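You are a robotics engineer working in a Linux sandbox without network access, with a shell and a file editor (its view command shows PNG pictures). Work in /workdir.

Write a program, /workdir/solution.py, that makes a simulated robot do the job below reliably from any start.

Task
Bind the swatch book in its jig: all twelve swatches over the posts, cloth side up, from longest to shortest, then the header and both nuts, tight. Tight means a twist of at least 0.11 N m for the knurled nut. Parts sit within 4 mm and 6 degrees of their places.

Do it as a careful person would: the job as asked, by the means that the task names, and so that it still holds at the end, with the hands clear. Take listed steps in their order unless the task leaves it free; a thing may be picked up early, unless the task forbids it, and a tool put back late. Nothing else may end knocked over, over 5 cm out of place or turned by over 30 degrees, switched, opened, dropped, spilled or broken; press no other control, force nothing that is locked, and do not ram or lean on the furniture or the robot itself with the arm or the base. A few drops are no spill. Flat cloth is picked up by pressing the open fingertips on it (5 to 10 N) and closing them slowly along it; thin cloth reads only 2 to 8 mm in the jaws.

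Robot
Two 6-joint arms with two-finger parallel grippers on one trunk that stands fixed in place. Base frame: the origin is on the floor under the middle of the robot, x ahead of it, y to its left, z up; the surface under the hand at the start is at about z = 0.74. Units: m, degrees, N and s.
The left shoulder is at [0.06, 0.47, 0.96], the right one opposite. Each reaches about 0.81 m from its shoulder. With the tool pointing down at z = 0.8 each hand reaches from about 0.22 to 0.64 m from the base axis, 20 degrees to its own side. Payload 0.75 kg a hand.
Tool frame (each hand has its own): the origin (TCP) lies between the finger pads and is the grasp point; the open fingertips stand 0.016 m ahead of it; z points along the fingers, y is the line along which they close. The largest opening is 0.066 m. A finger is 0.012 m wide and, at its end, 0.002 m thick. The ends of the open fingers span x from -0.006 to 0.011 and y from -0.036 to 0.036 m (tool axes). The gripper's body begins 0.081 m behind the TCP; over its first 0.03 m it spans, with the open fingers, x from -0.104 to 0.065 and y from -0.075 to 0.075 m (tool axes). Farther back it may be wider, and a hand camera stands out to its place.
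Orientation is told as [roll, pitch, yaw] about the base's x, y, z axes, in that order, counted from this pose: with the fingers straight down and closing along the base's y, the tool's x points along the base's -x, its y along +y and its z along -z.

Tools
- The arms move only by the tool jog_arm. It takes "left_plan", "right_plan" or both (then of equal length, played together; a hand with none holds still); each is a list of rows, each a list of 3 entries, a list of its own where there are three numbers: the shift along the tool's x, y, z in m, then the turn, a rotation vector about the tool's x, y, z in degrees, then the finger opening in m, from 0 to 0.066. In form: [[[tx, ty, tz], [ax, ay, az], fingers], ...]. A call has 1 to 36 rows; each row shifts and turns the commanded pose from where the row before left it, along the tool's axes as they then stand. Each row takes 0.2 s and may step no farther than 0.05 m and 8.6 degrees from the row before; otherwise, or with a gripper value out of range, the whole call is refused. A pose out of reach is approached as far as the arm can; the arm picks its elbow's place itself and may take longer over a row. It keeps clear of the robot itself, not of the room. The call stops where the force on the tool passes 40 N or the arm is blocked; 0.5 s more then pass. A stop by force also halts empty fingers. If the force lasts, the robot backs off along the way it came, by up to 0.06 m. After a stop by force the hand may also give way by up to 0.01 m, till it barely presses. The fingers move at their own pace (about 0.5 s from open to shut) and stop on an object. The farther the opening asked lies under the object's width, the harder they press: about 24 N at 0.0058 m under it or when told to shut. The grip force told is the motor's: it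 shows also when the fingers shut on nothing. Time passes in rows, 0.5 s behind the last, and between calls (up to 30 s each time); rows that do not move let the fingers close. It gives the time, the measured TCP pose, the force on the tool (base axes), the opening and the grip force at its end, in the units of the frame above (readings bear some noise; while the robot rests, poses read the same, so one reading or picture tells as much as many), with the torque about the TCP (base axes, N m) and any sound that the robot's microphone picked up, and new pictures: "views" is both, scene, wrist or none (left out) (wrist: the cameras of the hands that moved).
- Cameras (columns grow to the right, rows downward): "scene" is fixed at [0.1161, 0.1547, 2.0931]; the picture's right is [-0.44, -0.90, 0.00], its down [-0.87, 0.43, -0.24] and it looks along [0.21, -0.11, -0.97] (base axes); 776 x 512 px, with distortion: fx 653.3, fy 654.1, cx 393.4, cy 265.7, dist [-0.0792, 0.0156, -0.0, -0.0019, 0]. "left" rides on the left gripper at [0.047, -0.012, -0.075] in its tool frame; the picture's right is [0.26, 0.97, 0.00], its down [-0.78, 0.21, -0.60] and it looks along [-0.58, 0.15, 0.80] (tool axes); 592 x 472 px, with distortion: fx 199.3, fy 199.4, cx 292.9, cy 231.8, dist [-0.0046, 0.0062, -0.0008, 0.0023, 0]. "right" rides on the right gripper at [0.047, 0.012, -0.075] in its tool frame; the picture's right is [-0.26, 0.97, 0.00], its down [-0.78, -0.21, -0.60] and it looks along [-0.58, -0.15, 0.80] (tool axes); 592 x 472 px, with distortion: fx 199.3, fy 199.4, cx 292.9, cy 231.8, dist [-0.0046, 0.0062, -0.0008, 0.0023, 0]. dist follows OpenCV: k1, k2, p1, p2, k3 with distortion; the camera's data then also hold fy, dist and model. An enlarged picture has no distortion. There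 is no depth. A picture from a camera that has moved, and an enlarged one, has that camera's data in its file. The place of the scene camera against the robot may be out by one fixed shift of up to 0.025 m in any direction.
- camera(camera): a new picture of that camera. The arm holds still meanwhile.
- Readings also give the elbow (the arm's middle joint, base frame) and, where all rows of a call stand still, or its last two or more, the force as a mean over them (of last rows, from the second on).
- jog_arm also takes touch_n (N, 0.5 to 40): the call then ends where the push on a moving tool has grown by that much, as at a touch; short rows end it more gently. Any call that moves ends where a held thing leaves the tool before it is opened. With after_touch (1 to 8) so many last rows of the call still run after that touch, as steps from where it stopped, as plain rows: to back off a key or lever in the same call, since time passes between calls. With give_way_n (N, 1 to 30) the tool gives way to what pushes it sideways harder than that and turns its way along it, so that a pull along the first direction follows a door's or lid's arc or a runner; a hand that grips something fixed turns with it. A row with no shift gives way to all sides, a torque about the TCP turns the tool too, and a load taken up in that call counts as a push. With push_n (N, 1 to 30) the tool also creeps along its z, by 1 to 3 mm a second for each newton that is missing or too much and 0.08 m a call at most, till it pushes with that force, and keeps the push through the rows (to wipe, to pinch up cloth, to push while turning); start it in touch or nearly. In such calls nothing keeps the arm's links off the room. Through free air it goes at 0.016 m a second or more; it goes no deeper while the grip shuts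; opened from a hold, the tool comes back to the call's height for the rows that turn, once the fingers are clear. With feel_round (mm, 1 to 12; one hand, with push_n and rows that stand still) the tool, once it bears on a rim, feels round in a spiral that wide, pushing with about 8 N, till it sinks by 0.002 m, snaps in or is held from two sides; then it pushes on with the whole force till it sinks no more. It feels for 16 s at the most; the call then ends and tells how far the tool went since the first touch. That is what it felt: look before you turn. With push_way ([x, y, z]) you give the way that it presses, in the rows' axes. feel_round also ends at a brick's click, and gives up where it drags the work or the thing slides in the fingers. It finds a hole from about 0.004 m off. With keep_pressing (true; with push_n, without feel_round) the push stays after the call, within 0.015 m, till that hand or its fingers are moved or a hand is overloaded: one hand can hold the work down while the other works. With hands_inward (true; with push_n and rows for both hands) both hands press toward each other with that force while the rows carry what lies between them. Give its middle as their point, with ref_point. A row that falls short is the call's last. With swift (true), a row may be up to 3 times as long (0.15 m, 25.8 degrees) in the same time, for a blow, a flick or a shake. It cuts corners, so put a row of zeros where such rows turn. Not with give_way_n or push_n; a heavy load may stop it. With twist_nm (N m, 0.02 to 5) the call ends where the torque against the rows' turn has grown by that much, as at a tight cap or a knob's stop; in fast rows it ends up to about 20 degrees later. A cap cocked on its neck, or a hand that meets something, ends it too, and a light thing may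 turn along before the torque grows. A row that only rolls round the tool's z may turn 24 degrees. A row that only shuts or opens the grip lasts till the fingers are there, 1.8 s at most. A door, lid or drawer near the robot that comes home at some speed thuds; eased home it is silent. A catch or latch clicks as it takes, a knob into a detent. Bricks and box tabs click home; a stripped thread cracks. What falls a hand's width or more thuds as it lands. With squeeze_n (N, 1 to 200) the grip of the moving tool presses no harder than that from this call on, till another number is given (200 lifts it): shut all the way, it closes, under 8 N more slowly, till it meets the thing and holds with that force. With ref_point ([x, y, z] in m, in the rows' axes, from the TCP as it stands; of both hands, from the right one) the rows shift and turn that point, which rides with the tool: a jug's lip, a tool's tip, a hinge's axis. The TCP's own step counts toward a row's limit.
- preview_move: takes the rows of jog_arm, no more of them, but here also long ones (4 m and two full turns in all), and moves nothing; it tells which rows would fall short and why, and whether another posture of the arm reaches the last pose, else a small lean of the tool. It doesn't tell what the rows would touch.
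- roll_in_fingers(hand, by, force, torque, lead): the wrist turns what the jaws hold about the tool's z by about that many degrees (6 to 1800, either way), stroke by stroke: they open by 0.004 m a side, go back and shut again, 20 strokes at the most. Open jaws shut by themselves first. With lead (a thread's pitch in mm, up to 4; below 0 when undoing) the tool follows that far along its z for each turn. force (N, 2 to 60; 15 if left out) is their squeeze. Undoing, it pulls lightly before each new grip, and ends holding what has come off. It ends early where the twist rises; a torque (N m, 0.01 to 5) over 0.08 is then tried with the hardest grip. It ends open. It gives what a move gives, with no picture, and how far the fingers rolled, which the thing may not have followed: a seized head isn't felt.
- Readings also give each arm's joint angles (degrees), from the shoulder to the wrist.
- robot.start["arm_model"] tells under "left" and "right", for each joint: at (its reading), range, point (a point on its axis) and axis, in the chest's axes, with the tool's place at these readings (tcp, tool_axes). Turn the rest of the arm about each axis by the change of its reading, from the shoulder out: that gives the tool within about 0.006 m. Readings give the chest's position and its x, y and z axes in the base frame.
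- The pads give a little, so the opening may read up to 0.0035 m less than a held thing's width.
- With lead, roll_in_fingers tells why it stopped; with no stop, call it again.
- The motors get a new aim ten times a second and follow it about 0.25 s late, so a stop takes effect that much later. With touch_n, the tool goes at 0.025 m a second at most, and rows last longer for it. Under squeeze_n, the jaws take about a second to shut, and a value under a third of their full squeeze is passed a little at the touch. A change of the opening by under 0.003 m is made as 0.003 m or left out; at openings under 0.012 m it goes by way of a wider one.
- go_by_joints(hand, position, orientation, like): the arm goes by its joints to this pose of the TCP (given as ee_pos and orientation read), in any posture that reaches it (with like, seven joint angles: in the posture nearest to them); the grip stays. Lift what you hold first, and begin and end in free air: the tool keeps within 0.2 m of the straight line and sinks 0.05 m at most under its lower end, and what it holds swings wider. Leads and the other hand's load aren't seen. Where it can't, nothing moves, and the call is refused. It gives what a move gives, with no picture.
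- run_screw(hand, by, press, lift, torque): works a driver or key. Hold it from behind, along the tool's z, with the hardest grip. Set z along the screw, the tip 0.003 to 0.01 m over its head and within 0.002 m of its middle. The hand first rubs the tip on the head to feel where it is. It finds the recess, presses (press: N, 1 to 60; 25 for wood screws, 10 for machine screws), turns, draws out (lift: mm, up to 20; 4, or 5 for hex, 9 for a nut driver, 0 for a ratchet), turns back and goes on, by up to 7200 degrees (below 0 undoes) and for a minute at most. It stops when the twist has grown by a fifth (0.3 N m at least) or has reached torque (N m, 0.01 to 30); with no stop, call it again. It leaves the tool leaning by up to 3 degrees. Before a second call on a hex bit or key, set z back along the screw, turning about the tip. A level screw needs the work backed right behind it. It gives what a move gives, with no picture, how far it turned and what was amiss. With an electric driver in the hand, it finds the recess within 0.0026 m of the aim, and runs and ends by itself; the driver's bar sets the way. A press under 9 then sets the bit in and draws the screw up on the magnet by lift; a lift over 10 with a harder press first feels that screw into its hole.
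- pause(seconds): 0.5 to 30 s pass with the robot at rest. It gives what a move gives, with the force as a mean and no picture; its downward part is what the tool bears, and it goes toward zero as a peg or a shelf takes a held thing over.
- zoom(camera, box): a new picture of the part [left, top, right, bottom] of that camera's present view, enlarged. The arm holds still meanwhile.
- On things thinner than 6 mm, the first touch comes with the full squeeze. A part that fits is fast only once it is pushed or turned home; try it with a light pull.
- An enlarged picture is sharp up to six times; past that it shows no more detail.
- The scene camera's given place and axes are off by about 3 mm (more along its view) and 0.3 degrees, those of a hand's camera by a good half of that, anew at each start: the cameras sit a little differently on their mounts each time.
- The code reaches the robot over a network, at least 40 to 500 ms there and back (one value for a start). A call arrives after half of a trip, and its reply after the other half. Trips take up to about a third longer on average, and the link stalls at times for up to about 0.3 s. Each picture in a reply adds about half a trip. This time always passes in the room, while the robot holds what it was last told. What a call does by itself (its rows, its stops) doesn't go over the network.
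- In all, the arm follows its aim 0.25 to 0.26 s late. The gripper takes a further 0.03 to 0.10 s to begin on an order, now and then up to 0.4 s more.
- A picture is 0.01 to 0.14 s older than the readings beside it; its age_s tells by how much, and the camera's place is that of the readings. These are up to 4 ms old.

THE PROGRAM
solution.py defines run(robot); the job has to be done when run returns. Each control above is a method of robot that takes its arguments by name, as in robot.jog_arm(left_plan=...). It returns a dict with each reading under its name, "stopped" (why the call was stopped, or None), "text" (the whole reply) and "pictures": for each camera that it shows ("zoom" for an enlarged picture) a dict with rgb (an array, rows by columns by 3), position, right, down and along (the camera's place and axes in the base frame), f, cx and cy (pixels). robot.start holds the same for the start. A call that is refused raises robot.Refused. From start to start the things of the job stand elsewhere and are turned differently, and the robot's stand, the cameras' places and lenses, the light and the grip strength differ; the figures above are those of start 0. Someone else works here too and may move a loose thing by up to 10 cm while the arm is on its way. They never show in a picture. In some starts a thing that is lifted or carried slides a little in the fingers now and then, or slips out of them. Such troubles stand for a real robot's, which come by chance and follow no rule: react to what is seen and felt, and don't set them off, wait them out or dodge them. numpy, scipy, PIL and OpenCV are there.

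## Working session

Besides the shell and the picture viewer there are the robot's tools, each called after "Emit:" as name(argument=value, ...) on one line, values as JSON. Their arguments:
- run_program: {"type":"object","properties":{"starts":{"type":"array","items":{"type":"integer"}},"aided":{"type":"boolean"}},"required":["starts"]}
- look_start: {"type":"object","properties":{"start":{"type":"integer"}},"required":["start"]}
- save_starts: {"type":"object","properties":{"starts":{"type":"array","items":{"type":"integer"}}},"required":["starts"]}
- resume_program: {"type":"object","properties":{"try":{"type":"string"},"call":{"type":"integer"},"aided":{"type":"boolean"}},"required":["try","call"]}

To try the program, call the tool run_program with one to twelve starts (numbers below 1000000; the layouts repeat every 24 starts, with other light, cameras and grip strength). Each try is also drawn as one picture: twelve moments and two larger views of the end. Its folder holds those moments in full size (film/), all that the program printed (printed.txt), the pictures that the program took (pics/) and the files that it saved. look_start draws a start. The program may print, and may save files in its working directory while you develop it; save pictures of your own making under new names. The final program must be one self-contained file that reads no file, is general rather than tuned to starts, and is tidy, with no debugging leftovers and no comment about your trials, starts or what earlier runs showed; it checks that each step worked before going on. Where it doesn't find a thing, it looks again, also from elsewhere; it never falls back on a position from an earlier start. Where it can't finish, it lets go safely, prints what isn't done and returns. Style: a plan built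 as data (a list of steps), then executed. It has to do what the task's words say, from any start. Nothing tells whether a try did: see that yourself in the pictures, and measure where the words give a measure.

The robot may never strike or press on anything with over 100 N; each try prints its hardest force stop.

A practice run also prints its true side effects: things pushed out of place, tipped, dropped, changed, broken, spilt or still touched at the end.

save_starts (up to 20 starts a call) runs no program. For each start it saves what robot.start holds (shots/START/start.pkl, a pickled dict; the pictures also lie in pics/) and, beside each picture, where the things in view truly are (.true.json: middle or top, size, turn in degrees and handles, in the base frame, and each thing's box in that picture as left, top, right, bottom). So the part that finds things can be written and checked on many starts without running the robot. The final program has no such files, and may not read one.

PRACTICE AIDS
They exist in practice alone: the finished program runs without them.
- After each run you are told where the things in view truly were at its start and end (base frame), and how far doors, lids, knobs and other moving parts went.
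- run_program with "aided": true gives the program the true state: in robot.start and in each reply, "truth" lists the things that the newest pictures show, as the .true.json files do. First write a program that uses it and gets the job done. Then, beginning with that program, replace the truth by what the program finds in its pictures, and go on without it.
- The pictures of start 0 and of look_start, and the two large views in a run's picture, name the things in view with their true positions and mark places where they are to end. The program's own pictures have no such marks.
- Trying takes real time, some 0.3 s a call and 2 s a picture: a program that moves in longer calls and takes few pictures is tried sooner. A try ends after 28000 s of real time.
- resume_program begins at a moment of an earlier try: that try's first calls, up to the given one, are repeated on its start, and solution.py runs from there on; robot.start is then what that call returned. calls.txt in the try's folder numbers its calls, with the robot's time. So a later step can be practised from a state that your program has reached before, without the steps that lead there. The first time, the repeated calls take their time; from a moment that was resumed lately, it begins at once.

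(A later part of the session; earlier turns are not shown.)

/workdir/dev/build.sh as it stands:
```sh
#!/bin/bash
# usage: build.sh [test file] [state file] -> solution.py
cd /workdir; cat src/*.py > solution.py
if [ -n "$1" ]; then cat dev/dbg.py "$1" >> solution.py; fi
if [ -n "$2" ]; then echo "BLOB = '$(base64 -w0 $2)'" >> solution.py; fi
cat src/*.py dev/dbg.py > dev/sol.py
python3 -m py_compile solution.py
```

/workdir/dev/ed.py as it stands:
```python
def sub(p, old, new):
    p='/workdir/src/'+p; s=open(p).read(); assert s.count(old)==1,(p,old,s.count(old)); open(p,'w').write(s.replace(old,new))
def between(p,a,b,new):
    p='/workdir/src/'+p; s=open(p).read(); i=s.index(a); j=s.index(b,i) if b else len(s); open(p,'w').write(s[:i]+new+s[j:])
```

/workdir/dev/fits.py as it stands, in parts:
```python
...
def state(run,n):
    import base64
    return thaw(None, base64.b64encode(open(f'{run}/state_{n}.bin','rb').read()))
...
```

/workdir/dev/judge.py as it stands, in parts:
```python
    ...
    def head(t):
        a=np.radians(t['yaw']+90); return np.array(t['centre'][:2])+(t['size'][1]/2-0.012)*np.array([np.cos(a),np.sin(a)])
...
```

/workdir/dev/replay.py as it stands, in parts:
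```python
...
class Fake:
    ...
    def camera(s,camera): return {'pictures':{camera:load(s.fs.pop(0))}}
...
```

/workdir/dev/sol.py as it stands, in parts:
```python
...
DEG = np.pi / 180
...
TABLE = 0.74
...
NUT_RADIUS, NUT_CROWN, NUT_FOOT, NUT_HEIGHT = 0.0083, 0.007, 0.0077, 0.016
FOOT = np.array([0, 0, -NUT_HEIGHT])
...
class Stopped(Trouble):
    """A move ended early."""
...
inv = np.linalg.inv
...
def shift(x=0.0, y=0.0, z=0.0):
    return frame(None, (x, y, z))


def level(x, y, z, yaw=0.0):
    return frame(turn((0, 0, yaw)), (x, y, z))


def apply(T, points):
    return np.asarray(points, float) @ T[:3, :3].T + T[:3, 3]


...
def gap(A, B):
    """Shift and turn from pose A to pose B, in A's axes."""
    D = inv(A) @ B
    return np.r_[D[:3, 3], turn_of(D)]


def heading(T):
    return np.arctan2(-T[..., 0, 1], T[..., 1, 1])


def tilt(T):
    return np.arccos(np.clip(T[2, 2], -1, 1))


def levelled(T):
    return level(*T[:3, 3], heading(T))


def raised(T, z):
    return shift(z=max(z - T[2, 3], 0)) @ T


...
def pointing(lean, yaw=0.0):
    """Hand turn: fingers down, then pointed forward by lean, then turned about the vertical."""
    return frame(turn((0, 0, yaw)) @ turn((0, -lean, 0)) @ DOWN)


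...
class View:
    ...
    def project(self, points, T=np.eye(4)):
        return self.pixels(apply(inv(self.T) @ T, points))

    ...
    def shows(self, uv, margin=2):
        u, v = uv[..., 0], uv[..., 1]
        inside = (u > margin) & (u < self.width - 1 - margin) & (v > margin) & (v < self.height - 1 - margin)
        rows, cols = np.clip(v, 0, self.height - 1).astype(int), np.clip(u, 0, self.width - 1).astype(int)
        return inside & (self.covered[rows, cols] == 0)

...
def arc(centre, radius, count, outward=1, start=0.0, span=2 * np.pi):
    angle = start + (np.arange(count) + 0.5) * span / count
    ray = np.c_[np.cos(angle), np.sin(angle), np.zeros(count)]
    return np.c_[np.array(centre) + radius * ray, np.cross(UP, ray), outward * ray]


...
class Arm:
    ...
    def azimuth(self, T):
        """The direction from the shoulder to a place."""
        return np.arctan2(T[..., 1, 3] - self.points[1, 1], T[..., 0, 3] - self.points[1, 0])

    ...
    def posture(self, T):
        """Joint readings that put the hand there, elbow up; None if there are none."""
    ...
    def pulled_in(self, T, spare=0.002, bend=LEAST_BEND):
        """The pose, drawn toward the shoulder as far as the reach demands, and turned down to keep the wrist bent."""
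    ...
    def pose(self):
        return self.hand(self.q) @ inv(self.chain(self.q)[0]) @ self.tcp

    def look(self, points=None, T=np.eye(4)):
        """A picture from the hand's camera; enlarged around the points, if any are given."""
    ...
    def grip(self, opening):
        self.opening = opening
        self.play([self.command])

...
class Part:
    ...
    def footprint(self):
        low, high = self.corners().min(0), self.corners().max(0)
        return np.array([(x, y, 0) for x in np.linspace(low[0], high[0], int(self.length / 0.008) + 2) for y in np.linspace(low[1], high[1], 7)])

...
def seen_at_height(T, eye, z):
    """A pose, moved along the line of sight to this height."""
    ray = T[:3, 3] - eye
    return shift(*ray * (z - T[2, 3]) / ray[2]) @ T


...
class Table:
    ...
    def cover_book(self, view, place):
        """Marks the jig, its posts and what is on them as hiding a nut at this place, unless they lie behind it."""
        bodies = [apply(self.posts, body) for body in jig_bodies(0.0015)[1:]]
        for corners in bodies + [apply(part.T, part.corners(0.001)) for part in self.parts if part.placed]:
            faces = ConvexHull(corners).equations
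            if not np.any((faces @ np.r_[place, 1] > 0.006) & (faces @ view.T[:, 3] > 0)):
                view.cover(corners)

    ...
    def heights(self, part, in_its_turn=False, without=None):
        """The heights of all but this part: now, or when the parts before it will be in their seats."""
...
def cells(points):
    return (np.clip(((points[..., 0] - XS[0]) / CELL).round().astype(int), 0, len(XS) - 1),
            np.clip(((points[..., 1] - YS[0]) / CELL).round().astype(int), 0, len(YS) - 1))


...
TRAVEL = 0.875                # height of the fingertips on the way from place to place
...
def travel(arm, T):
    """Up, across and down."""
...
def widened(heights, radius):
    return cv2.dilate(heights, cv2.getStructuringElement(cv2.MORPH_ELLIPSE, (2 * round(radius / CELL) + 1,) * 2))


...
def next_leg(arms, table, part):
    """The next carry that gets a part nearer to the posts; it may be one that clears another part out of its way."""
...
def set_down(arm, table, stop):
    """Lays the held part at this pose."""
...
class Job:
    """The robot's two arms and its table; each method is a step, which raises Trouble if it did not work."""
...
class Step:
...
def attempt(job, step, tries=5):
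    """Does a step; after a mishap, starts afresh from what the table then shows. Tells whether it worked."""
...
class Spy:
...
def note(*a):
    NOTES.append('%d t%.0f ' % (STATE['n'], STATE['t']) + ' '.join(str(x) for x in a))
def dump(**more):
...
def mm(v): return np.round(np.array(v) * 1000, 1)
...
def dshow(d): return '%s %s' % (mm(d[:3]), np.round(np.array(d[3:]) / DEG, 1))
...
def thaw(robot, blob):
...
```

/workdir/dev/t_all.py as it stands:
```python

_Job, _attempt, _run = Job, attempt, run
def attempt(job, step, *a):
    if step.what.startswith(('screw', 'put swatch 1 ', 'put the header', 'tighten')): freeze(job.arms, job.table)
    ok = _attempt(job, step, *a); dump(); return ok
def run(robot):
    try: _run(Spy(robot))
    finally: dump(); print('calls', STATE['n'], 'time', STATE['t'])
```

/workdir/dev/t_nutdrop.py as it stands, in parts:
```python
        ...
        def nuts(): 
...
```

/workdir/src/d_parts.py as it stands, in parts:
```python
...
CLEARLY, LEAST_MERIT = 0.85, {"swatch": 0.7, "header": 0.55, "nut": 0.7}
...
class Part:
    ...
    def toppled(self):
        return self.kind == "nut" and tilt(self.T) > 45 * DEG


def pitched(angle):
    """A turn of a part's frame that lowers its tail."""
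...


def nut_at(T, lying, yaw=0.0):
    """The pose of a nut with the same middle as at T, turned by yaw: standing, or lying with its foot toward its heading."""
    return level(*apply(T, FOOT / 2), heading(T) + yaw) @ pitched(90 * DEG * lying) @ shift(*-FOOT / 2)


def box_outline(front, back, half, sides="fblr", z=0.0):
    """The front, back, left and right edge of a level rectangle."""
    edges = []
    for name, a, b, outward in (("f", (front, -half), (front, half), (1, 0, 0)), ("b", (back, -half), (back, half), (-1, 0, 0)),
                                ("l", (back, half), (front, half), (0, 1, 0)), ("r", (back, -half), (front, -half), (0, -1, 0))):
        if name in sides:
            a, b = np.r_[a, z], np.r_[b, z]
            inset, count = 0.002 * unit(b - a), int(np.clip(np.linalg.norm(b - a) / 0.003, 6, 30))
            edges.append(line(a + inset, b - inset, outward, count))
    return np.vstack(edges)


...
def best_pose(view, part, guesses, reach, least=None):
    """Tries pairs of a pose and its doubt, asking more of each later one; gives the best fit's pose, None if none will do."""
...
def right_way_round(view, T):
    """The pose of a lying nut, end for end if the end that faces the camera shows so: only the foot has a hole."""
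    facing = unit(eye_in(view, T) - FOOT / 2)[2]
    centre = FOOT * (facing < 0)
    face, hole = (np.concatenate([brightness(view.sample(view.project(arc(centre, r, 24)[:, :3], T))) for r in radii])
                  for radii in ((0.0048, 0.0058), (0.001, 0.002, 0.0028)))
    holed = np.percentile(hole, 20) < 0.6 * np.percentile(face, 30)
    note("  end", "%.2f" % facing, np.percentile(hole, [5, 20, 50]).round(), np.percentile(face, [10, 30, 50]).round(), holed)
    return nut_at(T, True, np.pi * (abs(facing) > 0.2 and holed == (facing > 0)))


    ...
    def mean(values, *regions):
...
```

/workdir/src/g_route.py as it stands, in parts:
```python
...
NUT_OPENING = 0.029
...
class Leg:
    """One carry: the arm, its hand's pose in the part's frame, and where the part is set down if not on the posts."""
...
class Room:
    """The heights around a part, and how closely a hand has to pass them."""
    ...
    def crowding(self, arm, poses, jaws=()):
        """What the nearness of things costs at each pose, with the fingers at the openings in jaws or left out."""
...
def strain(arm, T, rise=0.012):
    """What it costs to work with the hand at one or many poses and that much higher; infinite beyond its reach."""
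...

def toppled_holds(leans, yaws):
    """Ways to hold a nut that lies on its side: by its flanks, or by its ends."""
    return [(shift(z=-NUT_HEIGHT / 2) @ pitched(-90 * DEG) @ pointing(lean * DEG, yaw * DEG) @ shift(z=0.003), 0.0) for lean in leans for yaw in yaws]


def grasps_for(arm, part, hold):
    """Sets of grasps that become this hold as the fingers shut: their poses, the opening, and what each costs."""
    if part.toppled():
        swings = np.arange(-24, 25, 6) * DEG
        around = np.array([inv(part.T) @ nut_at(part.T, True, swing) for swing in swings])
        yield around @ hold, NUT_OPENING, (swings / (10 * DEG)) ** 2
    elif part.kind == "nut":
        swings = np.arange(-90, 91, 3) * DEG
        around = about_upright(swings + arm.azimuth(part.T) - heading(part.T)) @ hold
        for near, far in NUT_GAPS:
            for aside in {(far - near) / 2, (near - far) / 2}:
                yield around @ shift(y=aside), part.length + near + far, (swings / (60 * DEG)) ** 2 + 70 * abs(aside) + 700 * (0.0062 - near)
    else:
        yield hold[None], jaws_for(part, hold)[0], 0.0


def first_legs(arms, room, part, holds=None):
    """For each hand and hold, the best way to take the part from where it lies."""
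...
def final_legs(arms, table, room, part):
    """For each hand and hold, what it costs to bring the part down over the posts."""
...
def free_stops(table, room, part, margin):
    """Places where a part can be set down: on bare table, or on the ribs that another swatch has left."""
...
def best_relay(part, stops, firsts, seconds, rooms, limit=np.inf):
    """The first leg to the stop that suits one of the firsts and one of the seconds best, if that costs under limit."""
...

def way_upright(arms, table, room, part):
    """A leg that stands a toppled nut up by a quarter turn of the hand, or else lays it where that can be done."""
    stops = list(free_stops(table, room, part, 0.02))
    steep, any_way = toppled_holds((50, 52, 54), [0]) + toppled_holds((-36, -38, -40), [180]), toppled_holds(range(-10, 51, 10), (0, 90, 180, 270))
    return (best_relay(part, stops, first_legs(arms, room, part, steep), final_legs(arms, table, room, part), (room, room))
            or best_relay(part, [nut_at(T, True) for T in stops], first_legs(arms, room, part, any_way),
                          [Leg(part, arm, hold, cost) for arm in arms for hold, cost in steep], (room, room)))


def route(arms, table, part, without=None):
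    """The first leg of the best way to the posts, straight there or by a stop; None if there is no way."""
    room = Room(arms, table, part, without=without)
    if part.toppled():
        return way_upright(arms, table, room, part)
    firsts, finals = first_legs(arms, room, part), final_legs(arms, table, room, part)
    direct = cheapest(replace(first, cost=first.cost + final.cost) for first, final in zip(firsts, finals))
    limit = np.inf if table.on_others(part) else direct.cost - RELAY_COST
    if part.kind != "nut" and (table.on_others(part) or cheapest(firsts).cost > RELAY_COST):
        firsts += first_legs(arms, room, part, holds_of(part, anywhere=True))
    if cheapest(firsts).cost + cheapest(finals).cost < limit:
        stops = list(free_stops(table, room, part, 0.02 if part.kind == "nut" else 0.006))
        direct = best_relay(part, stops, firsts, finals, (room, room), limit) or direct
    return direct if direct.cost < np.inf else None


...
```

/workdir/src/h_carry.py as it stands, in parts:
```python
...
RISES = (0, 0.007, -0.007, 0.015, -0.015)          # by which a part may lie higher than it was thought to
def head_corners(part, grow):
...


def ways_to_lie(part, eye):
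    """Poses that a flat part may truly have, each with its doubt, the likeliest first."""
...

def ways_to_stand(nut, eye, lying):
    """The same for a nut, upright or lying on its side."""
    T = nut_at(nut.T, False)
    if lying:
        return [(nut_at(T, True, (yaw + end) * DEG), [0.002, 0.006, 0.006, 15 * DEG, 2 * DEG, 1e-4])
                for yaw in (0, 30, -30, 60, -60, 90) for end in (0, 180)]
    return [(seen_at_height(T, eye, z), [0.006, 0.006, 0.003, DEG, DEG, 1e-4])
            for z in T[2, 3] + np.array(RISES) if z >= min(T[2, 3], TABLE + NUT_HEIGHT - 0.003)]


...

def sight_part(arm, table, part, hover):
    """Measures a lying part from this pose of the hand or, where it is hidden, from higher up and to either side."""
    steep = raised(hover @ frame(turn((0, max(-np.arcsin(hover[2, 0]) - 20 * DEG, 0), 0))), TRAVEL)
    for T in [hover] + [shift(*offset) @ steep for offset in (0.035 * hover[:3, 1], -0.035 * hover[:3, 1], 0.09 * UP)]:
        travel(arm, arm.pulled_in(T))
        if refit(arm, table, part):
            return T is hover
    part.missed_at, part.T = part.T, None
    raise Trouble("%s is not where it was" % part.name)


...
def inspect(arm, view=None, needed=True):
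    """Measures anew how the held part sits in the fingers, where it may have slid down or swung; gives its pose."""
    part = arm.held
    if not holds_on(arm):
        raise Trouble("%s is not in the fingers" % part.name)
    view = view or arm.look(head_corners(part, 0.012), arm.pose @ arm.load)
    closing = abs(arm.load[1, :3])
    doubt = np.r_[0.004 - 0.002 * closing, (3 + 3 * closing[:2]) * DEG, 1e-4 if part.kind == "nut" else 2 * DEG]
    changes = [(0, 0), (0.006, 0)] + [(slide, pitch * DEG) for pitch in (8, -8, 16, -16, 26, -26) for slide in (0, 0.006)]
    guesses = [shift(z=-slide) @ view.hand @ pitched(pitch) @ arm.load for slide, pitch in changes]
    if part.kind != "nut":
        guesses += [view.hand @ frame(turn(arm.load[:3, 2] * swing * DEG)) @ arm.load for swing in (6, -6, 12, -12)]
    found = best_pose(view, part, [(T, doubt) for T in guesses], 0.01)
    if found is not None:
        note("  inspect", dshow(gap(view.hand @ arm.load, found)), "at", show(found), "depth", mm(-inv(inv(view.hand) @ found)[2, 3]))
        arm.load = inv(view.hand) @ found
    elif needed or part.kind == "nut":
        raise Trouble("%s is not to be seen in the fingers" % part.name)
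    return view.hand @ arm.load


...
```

```bash
cd /workdir && cat > /tmp/e3.py <<'E'
from ed import *
sub('d_parts.py','''        return self.kind == "nut" and tilt(self.T) > 45 * DEG
''','''        return quarters_of(self.T) if self.kind == "nut" else 0
''')
between('d_parts.py','def nut_at(','def box_outline(','''def quarters_of(T):
    """By how many quarter turns a nut has toppled: one if it lies on its side, two if it stands on its head."""
    return round(tilt(T) / (90 * DEG))


def nut_at(T, quarters, yaw=0.0):
    """The pose of a nut with the same middle as at T, turned by yaw and toppled that far; its foot swings up toward its heading."""
    return level(*apply(T, FOOT / 2), heading(T) + yaw) @ pitched(90 * DEG * quarters) @ shift(*-FOOT / 2)


''')
sub('d_parts.py','"""The pose of a lying nut, end for end if','"""The pose of a nut, end for end if')
sub('d_parts.py','''    return nut_at(T, True, np.pi * (abs(facing) > 0.2 and holed == (facing > 0)))
''','''    return nut_at(T, 2 - quarters_of(T), np.pi) if abs(facing) > 0.2 and holed == (facing > 0) else nut_at(T, quarters_of(T))
''')
between('h_carry.py','def ways_to_stand(','def sight_part(','''def ways_to_stand(nut, eye, quarters):
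    """The same for a nut that has toppled that far."""
    T = nut_at(nut.T, 0)
    if quarters == 1:
        return [(nut_at(T, 1, (yaw + end) * DEG), [0.002, 0.006, 0.006, 15 * DEG, 2 * DEG, 1e-4])
                for yaw in (0, 30, -30, 60, -60, 90) for end in (0, 180)]
    return [(nut_at(seen_at_height(T, eye, z), quarters), [0.006, 0.006, 0.003, DEG, DEG, 1e-4])
            for z in T[2, 3] + np.array(RISES) if z >= min(T[2, 3], TABLE + NUT_HEIGHT - 0.003)]


def fit_flat(view, part):
    found = best_pose(view, part, ways_to_lie(part, view.T[:3, 3]), 0.012)
    return found if found is None or tilt(found) > 2.5 * DEG else levelled(found)


def fit_nut(view, table, nut):
    """The pose of a loose nut, whichever way up it is; None if it does not show, or if the book is in the way."""
    table.cover_book(view, apply(nut.T, FOOT / 2))
    eye, rim = view.T[:3, 3], view.project(arc((0, 0, 0), NUT_CROWN, 24)[:, :3], nut_at(nut.T, 0))
    note("  shown", view.shows(rim).mean().round(2))
    if view.shows(rim).mean() < 0.7:
        return None
    found = best_pose(view, nut, ways_to_stand(nut, eye, nut.toppled()), 0.012)
    if found is None:
        found = best_pose(view, nut, ways_to_stand(nut, eye, 1 - nut.toppled() % 2), 0.012, CLEARLY)
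    return None if found is None else right_way_round(view, found)


def refit(arm, table, part):
    """Measures a loose part with the hand's camera; tells whether it is about where it was."""
    view = arm.look(head_corners(part, 0.012), part.T)
    found = fit_nut(view, table, part) if part.kind == "nut" else fit_flat(view, part)
    note("  refit", part.name, found is not None and dshow(gap(part.T, found)))
    if found is not None:
        part.T = found
    return found is not None


''')
sub('h_carry.py','''    elif needed or part.kind == "nut":
''','''    elif needed or (part.kind == "nut" and closing[2] < 0.5):          # a nut held by its ends hardly shows
''')
between('g_route.py','def toppled_holds(','    elif part.kind == "nut":\n        swings = np.arange(-90','''def toppled_holds(quarters, leans, yaws):
    """Ways to hold a nut that has toppled that far: by its flanks, or by its ends."""
    return [(shift(*FOOT / 2) @ pitched(-90 * DEG * quarters) @ pointing(lean * DEG, yaw * DEG) @ shift(z=0.003), 0.0)
            for lean in leans for yaw in yaws]


def grasps_for(arm, part, hold):
    """Sets of grasps that become this hold as the fingers shut: their poses, the opening, and what each costs."""
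    if part.toppled():
        lying = part.toppled() == 1
        swings = (np.arange(-24, 25, 6) if lying else np.arange(0, 360, 6)) * DEG
        around = np.array([inv(part.T) @ nut_at(part.T, part.toppled(), swing) for swing in swings])
        yield around @ hold, NUT_OPENING, lying * (swings / (10 * DEG)) ** 2
''')
between('g_route.py','def way_upright(','def route(','''def way_upright(arms, table, room, part):
    """A leg that turns a toppled nut a quarter turn nearer to upright, or else puts it where that can be done."""
    def righting(quarters):
        return toppled_holds(quarters, (50, 52, 54), [0]) + toppled_holds(quarters, (-36, -38, -40), [180])

    def any_way(quarters):
        return toppled_holds(quarters, range(-10, 51, 10), (0, 90, 180, 270))
    now, stops = part.toppled(), list(free_stops(table, room, part, 0.02))
    for holds, after, next_holds in ((righting, now - 1, righting), (righting, now - 1, any_way), (any_way, now, righting)):
        seconds = [Leg(part, arm, hold, cost) for arm in arms for hold, cost in next_holds(after)]
        leg = best_relay(part, [nut_at(T, after) for T in stops], first_legs(arms, room, part, holds(now)),
                         seconds if after or next_holds is any_way else final_legs(arms, table, room, part), (room, room))
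        if leg:
            return leg
    return None


''')
E
PYTHONPATH=dev python3 /tmp/e3.py && dev/build.sh dev/t_all.py && grep -n "nut_at(" src/*.py; cat /tmp/mc.py | head -60; ls runs/042_start298/*.bin
```

```text
src/d_parts.py:47:def nut_at(T, quarters, yaw=0.0):
src/d_parts.py:165:    return nut_at(T, 2 - quarters_of(T), np.pi) if abs(facing) > 0.2 and holed == (facing > 0) else nut_at(T, quarters_of(T))
src/g_route.py:139:        around = np.array([inv(part.T) @ nut_at(part.T, part.toppled(), swing) for swing in swings])
src/g_route.py:272:        leg = best_relay(part, [nut_at(T, after) for T in stops], first_legs(arms, room, part, holds(now)),
src/h_carry.py:24:    T = nut_at(nut.T, 0)
src/h_carry.py:26:        return [(nut_at(T, 1, (yaw + end) * DEG), [0.002, 0.006, 0.006, 15 * DEG, 2 * DEG, 1e-4])
src/h_carry.py:28:    return [(nut_at(seen_at_height(T, eye, z), quarters), [0.006, 0.006, 0.003, DEG, DEG, 1e-4])
src/h_carry.py:40:    eye, rim = view.T[:3, 3], view.project(arc((0, 0, 0), NUT_CROWN, 24)[:, :3], nut_at(nut.T, 0))
"""Monte Carlo: the part that is due gets moved by up to 10 cm onto free table; is there still a way?"""
import sys,time; sys.path.insert(0,'/workdir/dev')
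from fits import *
import sol, copy
def one(r):
    rng=np.random.default_rng(int(r.split('start')[1]))
    S=sorted(int(f.split('_')[-1][:-4]) for f in glob.glob(r+'/state_*.bin'))
    arms,tb=state(r,S[0]); out=[]; n=0
    if not hasattr(tb,'overhead') or True:
        keep={p:p.T for p in tb.parts}; tb.bare[:]=False
        tb.robot=Fake(r,surveys(r)[1]); tb.survey()
        for p,T in keep.items(): p.T=T
    def shake(part,count):
        nonlocal n
        T0=part.T; H=widened(tb.heights(part),0.003)
        for _ in range(count):
            for _ in range(60):
                a=rng.uniform(0,2*np.pi); T=shift(*rng.uniform(.03,.1)*np.array([np.cos(a),np.sin(a)]))@T0
                c=cells(apply(T,part.footprint()))
                if np.all(H[c]<TABLE+.001) and np.all(tb.top[c]): break
            else: break
            part.T=T; n+=1
            try: leg=route(arms,tb,part) or next_leg(arms,tb,part)
            except Trouble: leg=None
            if leg is None or leg.cost>12: out.append('%s %s -> %s %s'%(part.name,mm(T0[:2,3]),mm(T[:2,3]),'NONE' if leg is None else '%.0f'%leg.cost))
        part.T=T0
    for part in tb.parts:
        for k in range(5):
            if part.T[2,3]-part.thick<TABLE+.003: shake(part,1 if part.kind=='swatch' else 3 if part.kind=='header' else 6)
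            try: leg=next_leg(arms,tb,part)
            except Trouble: out.append(part.name+' NO WAY'); break
            if on_ribs(leg.part): tb.slots+=[levelled(leg.part.T)@shift(*leg.part.middle())]
            if leg.stop is None: break
            leg.part.T=leg.stop
        part.T=tb.seat(part); part.placed=True
    return '%s L%d n=%d posts %s\n   %s'%(r[5:],int(r.split('start')[1])%24,n,mm(tb.posts[:2,3]),'\n   '.join(out))
if __name__=='__main__':
    cv2.setNumThreads(1)
    for r in sorted(sum((glob.glob('runs/'+g) for g in sys.argv[1:]),[])): print(one(r),flush=True)
runs/042_start298/state_585.bin
runs/042_start298/state_605.bin
runs/042_start298/state_734.bin
runs/042_start298/state_774.bin
runs/042_start298/state_78.bin
runs/042_start298/state_951.bin
```

```bash
cd /workdir && cat > /tmp/mct.py <<'E'
"""Monte Carlo: a nut lies toppled somewhere; does the chain of legs bring it to the posts?"""
import sys,time; sys.path.insert(0,'/workdir/dev')
from fits import *
cv2.setNumThreads(1)
run,n,seed,count=sys.argv[1],int(sys.argv[2]),int(sys.argv[3]),int(sys.argv[4])
rng=np.random.default_rng(seed); arms,tb=state(run,n); nut=tb.nuts[0]; H=widened(tb.heights(nut),0.002)
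for _ in range(count):
    while True:
        T=level(rng.uniform(.3,.72),rng.uniform(-.25,.38),TABLE+NUT_HEIGHT,rng.uniform(-3.14,3.14)); c=cells(apply(T,nut.footprint()))
        if np.all(H[c]<TABLE+.001) and np.all(tb.top[c]): break
    nut.T=nut_at(T,rng.choice([1,1,2])); s='q%d %s yaw %4.0f:'%(nut.toppled(),mm(T[:2,3]),heading(T)/DEG); t=time.time()
    for k in range(7):
        try: leg=next_leg(arms,tb,nut)
        except Trouble: s+=' NO WAY'; break
        if leg.stop is None: s+=' posts %.0f'%leg.cost; break
        s+=' %s>q%d(%.0f,%.0f) %.0f%s |'%(leg.arm.name[0],quarters_of(leg.stop),*mm(leg.stop[:2,3]),leg.cost,'' if leg.part is nut else ' OTHER'); leg.part.T=leg.stop
    else: s+=' LOOP'
    print(s,'%.0fs'%(time.time()-t),flush=True)
E
(python3 /tmp/mct.py runs/042_start298 605 1 25 > /tmp/o1 2>&1 &); python3 /tmp/mct.py runs/042_start261 $(ls runs/042_start261/*.bin | sed 's/.*state_//; s/.bin//' | sort -n | sed -n 3p) 2 25 > /tmp/o2 2>&1; sleep 20; cat /tmp/o1 /tmp/o2
```

```text
q1 [698.4 -53.5] yaw  -28: NO WAY 6s
q2 [356.3   4. ] yaw -107: r>q1(360,8) 0 | l>q0(344,-100) 1 | posts 0 4s
q1 [348.7 142.8] yaw  100: l>q0(344,-100) 1 | posts 0 3s
q1 [ 685.3 -225.1] yaw   10: r>q0(344,-140) 2 | posts 1 2s
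q1 [658.1 123.6] yaw  -86: l>q0(704,200) 7 | posts 1 2s
q2 [ 380.4 -198.6] yaw  128: r>q1(364,-207) 1 | r>q0(344,-140) 0 | posts 1 3s
q1 [661.7 302.2] yaw  -10: l>q0(696,320) 14 | posts 0 4s
q1 [303.  156.8] yaw   79: l>q0(344,-100) 1 | posts 0 2s
q2 [650.9 -72.4] yaw -102: NO WAY 5s
q1 [686.  270.9] yaw  139: l>q1(592,492) 0 | l>q0(704,500) 1 | posts 0 3s
q1 [620.5 189.7] yaw -134: l>q1(568,168) 0 | l>q0(704,320) 1 | posts 0 3s
q1 [476.8 168.9] yaw  -16: l>q1(504,168) 1 | l>q0(704,320) 1 | posts 0 3s
q1 [ 346.1 -122. ] yaw  -78: l>q0(352,-120) 0 | posts 0 2s
q1 [352.3 212.2] yaw -112: l>q0(344,-100) 2 | posts 0 2s
q2 [715.1 227.7] yaw  -50: l>q1(592,492) 2 | l>q0(704,500) 1 | posts 0 2s
q1 [460.   -9.7] yaw    1: l>q1(360,-8) 0 | r>q0(352,-100) 1 | posts 0 4s
q2 [307.  61.] yaw  170: r>q1(328,68) 0 | l>q0(344,-100) 1 | posts 0 3s
q1 [ 680.1 -239.4] yaw  -71: r>q1(625,-296) 5 | r>q0(344,-140) 1 | posts 1 3s
q1 [719.6 -84.8] yaw  126: NO WAY 4s
q1 [638.5 147.1] yaw  -49: l>q0(704,320) 1 | posts 0 2s
q1 [632.5 131.2] yaw  130: l>q1(368,140) 7 | l>q0(344,-100) 1 | posts 0 4s
q2 [ 699.9 -152.8] yaw    4: r>q2(696,-220) 1 | r>q1(536,-312) 0 | r>q0(344,-140) 1 | posts 1 4s
q1 [360.5 201.9] yaw  -80: l>q0(344,-100) 7 | posts 0 3s
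q1 [ 319.3 -139.9] yaw -111: r>q0(336,-140) 0 | posts 1 3s
q1 [700.7 251.8] yaw   62: l>q1(673,296) 0 | l>q0(704,320) 1 | posts 0 4s
q2 [576.1 104.2] yaw -126: NO WAY 6s
q1 [581.1  16.4] yaw   48: r>q0(304,100) 11 | posts 0 4s
q2 [570.7   6.1] yaw    6: r>q1(328,168) 6 | l>q0(304,100) 0 | posts 0 4s
q1 [594.8  37.6] yaw  143: NO WAY 4s
q1 [ 649.9 -187.4] yaw  -18: r>q0(304,120) 1 | posts 0 3s
q1 [615.2 111.9] yaw   42: l>q1(617,216) 2 | l>q0(648,240) 0 | posts 0 3s
q2 [589.4  99.7] yaw -165: l>q1(356,167) 1 | l>q0(352,160) 0 | posts 0 3s
q1 [ 623.7 -209.7] yaw -113: r>q1(617,-196) 0 | r>q0(304,120) 1 | posts 0 4s
q2 [491.8 171.3] yaw  145: l>q1(356,167) 1 | l>q0(352,160) 0 | posts 0 4s
q2 [ 633.4 -216.8] yaw  172: r>q1(540,-313) 0 | r>q0(304,120) 1 | posts 0 3s
q1 [560.7  -7. ] yaw  -19: r>q1(617,-196) 7 | r>q0(304,120) 1 | posts 0 4s
q2 [ 706.4 -222.3] yaw  138: r>q1(540,-313) 0 | r>q0(304,120) 1 | posts 0 3s
q1 [ 643.7 -175.9] yaw  168: r>q1(536,-312) 0 | r>q0(304,120) 1 | posts 0 4s
q2 [402.8 153.7] yaw  -50: l>q1(399,164) 0 | l>q0(352,160) 0 | posts 0 4s
q1 [547.2 144.7] yaw   69: l>q1(431,164) 1 | l>q0(352,160) 0 | posts 0 5s
q2 [517.5 176.9] yaw   -2: l>q1(399,164) 10 | l>q0(352,160) 0 | posts 0 5s
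q2 [648.3 356.6] yaw -175: l>q1(568,472) 0 | l>q0(568,480) 0 | posts 0 3s
q2 [ 613.  -223.4] yaw   72: r>q1(540,-313) 0 | r>q0(304,120) 1 | posts 0 4s
q1 [635.6 137.3] yaw  -78: l>q0(632,220) 5 | posts 0 3s
q2 [445.  172.9] yaw   84: l>q1(356,167) 1 | l>q0(352,160) 0 | posts 0 4s
q1 [ 701.7 -142.8] yaw -125: r>q0(712,-300) 3 OTHER | r>q1(536,-312) 3 | r>q0(304,120) 1 | posts 0 10s
q1 [714.9 -95.3] yaw   36: NO WAY 5s
q1 [478.3 165.3] yaw  156: l>q1(488,160) 0 | l>q0(488,160) 0 | posts 0 3s
q1 [452.8 163.2] yaw -102: l>q0(632,220) 0 | posts 0 2s
q1 [321.1  78.9] yaw  -87: l>q1(311,84) 0 | l>q0(304,80) 0 | posts 0 4s
```

```bash
cd /workdir && cat > /tmp/e4.py <<'E'
from ed import *
sub('g_route.py','range(-10, 51, 10), (0, 90, 180, 270))','(-10, 0, 10, 20, 30, 40, 48, 56), (0, 90, 180, 270))')
E
PYTHONPATH=dev python3 /tmp/e4.py && cat > dev/t_nutfall.py <<'E'

import random
ROUNDS, SEED = 8, 1
_take = take
def start_nut(arm, table):
    nut = arm.held; lean = np.arccos(-arm.pose[2, 2]); STATE['ready'] = True
    if STATE['round'] == ROUNDS: set_down(arm, table, arm.taken_from); raise Stopped('done')
    for _ in range(200):
        p = (RNG.uniform(0.33, 0.66), RNG.uniform(-0.1, 0.3), RNG.uniform(0.79, 0.87))
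        near = widened(table.heights(nut), 0.025)[cells(np.array(p))]
        T = shift(*p) @ pointing(RNG.choice([lean + RNG.uniform(35, 75) * DEG, lean - RNG.uniform(35, 75) * DEG]), arm.azimuth(shift(*p)) + RNG.uniform(-0.6, 0.6))
        if near < TABLE + 0.001 and arm.posture(T) is not None and strain(arm, T) < 20 and Room(JOB.arms, table, nut).crowding(arm, T, (0.03,))[0] < 1:
            try: arm.leg(arm.pose, arm.pulled_in(raised(T, TRAVEL)), arm.q, 0.03); break
            except Trouble: pass
    travel(arm, T); arm.grip(0.03); note('DROP at', mm(p)); raise Stopped('forced drop')
def nuts_truth(robot):
    return [(t['centre'], t['yaw'], t['tilt']) for t in robot.truth if 'nut' in t['name']]
_afresh = Job.start_afresh
def afresh(job):
    _afresh(job); note('LIES', nuts_truth(job.table.robot), '| SEEN', [None if n.T is None else mm(n.T[:3, 3]) for n in job.table.nuts])
Job.start_afresh = afresh
def run(robot):
    global RNG, JOB
    RNG = random.Random(SEED)
    robot = Spy(robot); arms, table = thaw(robot, BLOB)
    JOB = job = Job.__new__(Job); job.arms, job.table, job.upset, job.stack_seen = arms, table, False, True
    job.working = min(arms, key=lambda a: np.linalg.norm(a.pose[:2, 3] - table.posts[:2, 3]))
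    nut = table.nuts[0]
    try:
        for k in range(ROUNDS + 1):
            STATE['round'], STATE['ready'] = k, False; note('######## ROUND', k)
            for j in range(5):
                attempt(job, Step('nut', job.put_on, (nut,)), 1); dump()
                if STATE['ready']: break
            else:
                print('FAILED round', k)
                if nut is table.nuts[1]: break
                nut = table.nuts[1]; table.nuts[0].post, table.nuts[1].post = table.nuts[1].post, table.nuts[0].post
        job.upset = False; attempt(job, Step('clear', job.withdraw)); robot.camera(camera='scene')
    finally: dump(); print('calls', STATE['n'], 'time', STATE['t'])
E
dev/build.sh dev/t_nutfall.py runs/042_start298/state_605.bin
```

```text
(no output)
```

Emit:
resume_program(try="042_start298", call=605, aided=true)

```text
start 298: the program ran to its end; ended at 1472 s after 384 calls; force stops 0; side effects: none; picture: runs/043_start298/film.png
truly, at the start (base frame, m): black swatch middle [0.407, -0.072, 0.756], turned -80.0 degrees; brown swatch middle [0.402, 0.383, 0.756], turned -76.0 degrees; red swatch middle [0.422, -0.158, 0.756], turned -80.0 degrees; orange swatch middle [0.422, 0.297, 0.756], turned -76.0 degrees; yellow swatch middle [0.437, -0.245, 0.756], turned -80.0 degrees; green swatch middle [0.443, 0.212, 0.756], turned -76.0 degrees; teal swatch middle [0.595, -0.129, 0.756], turned -80.0 degrees; blue swatch middle [0.592, 0.338, 0.756], turned -76.0 degrees; purple swatch middle [0.58, -0.042, 0.756], turned -80.0 degrees; pink swatch middle [0.61, -0.215, 0.756], turned -80.0 degrees; beige swatch middle [0.572, 0.424, 0.756], turned -76.0 degrees; white swatch middle [0.613, 0.253, 0.756], turned -76.0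 degrees; book header middle [0.36, 0.113, 0.745], turned -110.0 degrees; knurled nut middle [0.625, 0.085, 0.748], turned 139.0 degrees; knurled nut middle [0.724, -0.189, 0.748], turned -106.0 degrees; swatch book back middle [0.502, 0.07, 0.791], turned -90.0 degrees
truly, at the end (base frame, m): black swatch middle [0.505, 0.07, 0.757], turned -91.0 degrees; brown swatch middle [0.508, 0.07, 0.762], turned -90.0 degrees; red swatch middle [0.514, 0.07, 0.767], turned -90.0 degrees; orange swatch middle [0.518, 0.071, 0.772], turned -90.0 degrees; yellow swatch middle [0.523, 0.071, 0.777], turned -90.0 degrees; green swatch middle [0.529, 0.07, 0.782], turned -90.0 degrees; teal swatch middle [0.534, 0.069, 0.787], turned -90.0 degrees; blue swatch middle [0.539, 0.07, 0.792], turned -92.0 degrees; purple swatch middle [0.543, 0.07, 0.796], turned -90.0 degrees; pink swatch middle [0.549, 0.069, 0.801], turned -89.0 degrees; beige swatch middle [0.554, 0.07, 0.806], turned -89.0 degrees; white swatch middle [0.558, 0.07, 0.811], turned -90.0 degrees; book header middle [0.569, 0.07, 0.819], turned -90.0 degrees; knurled nut middle [0.371, 0.22, 0.748], turned 85.0 degrees; knurled nut middle [0.291, 0.035, 0.748], turned 97.0 degrees
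Trouble with the step 'nut': forced drop
Trouble with the step 'nut': forced drop
Trouble with the step 'nut': forced drop
Trouble with the step 'nut': forced drop
Trouble with the step 'nut': forced drop
Trouble with the step 'nut': a pose is out of reach
Trouble with the step 'nut': stopped in row 5 (left hand): the held thing left the tool; the commanded pose is now the measured one
Trouble with the step 'nut': forced drop
Trouble with the step 'nut': forced drop
Trouble with the step 'nut': forced drop
Trouble with the step 'nut': the left nut is not where it was
calls 384 time 1471.6
```

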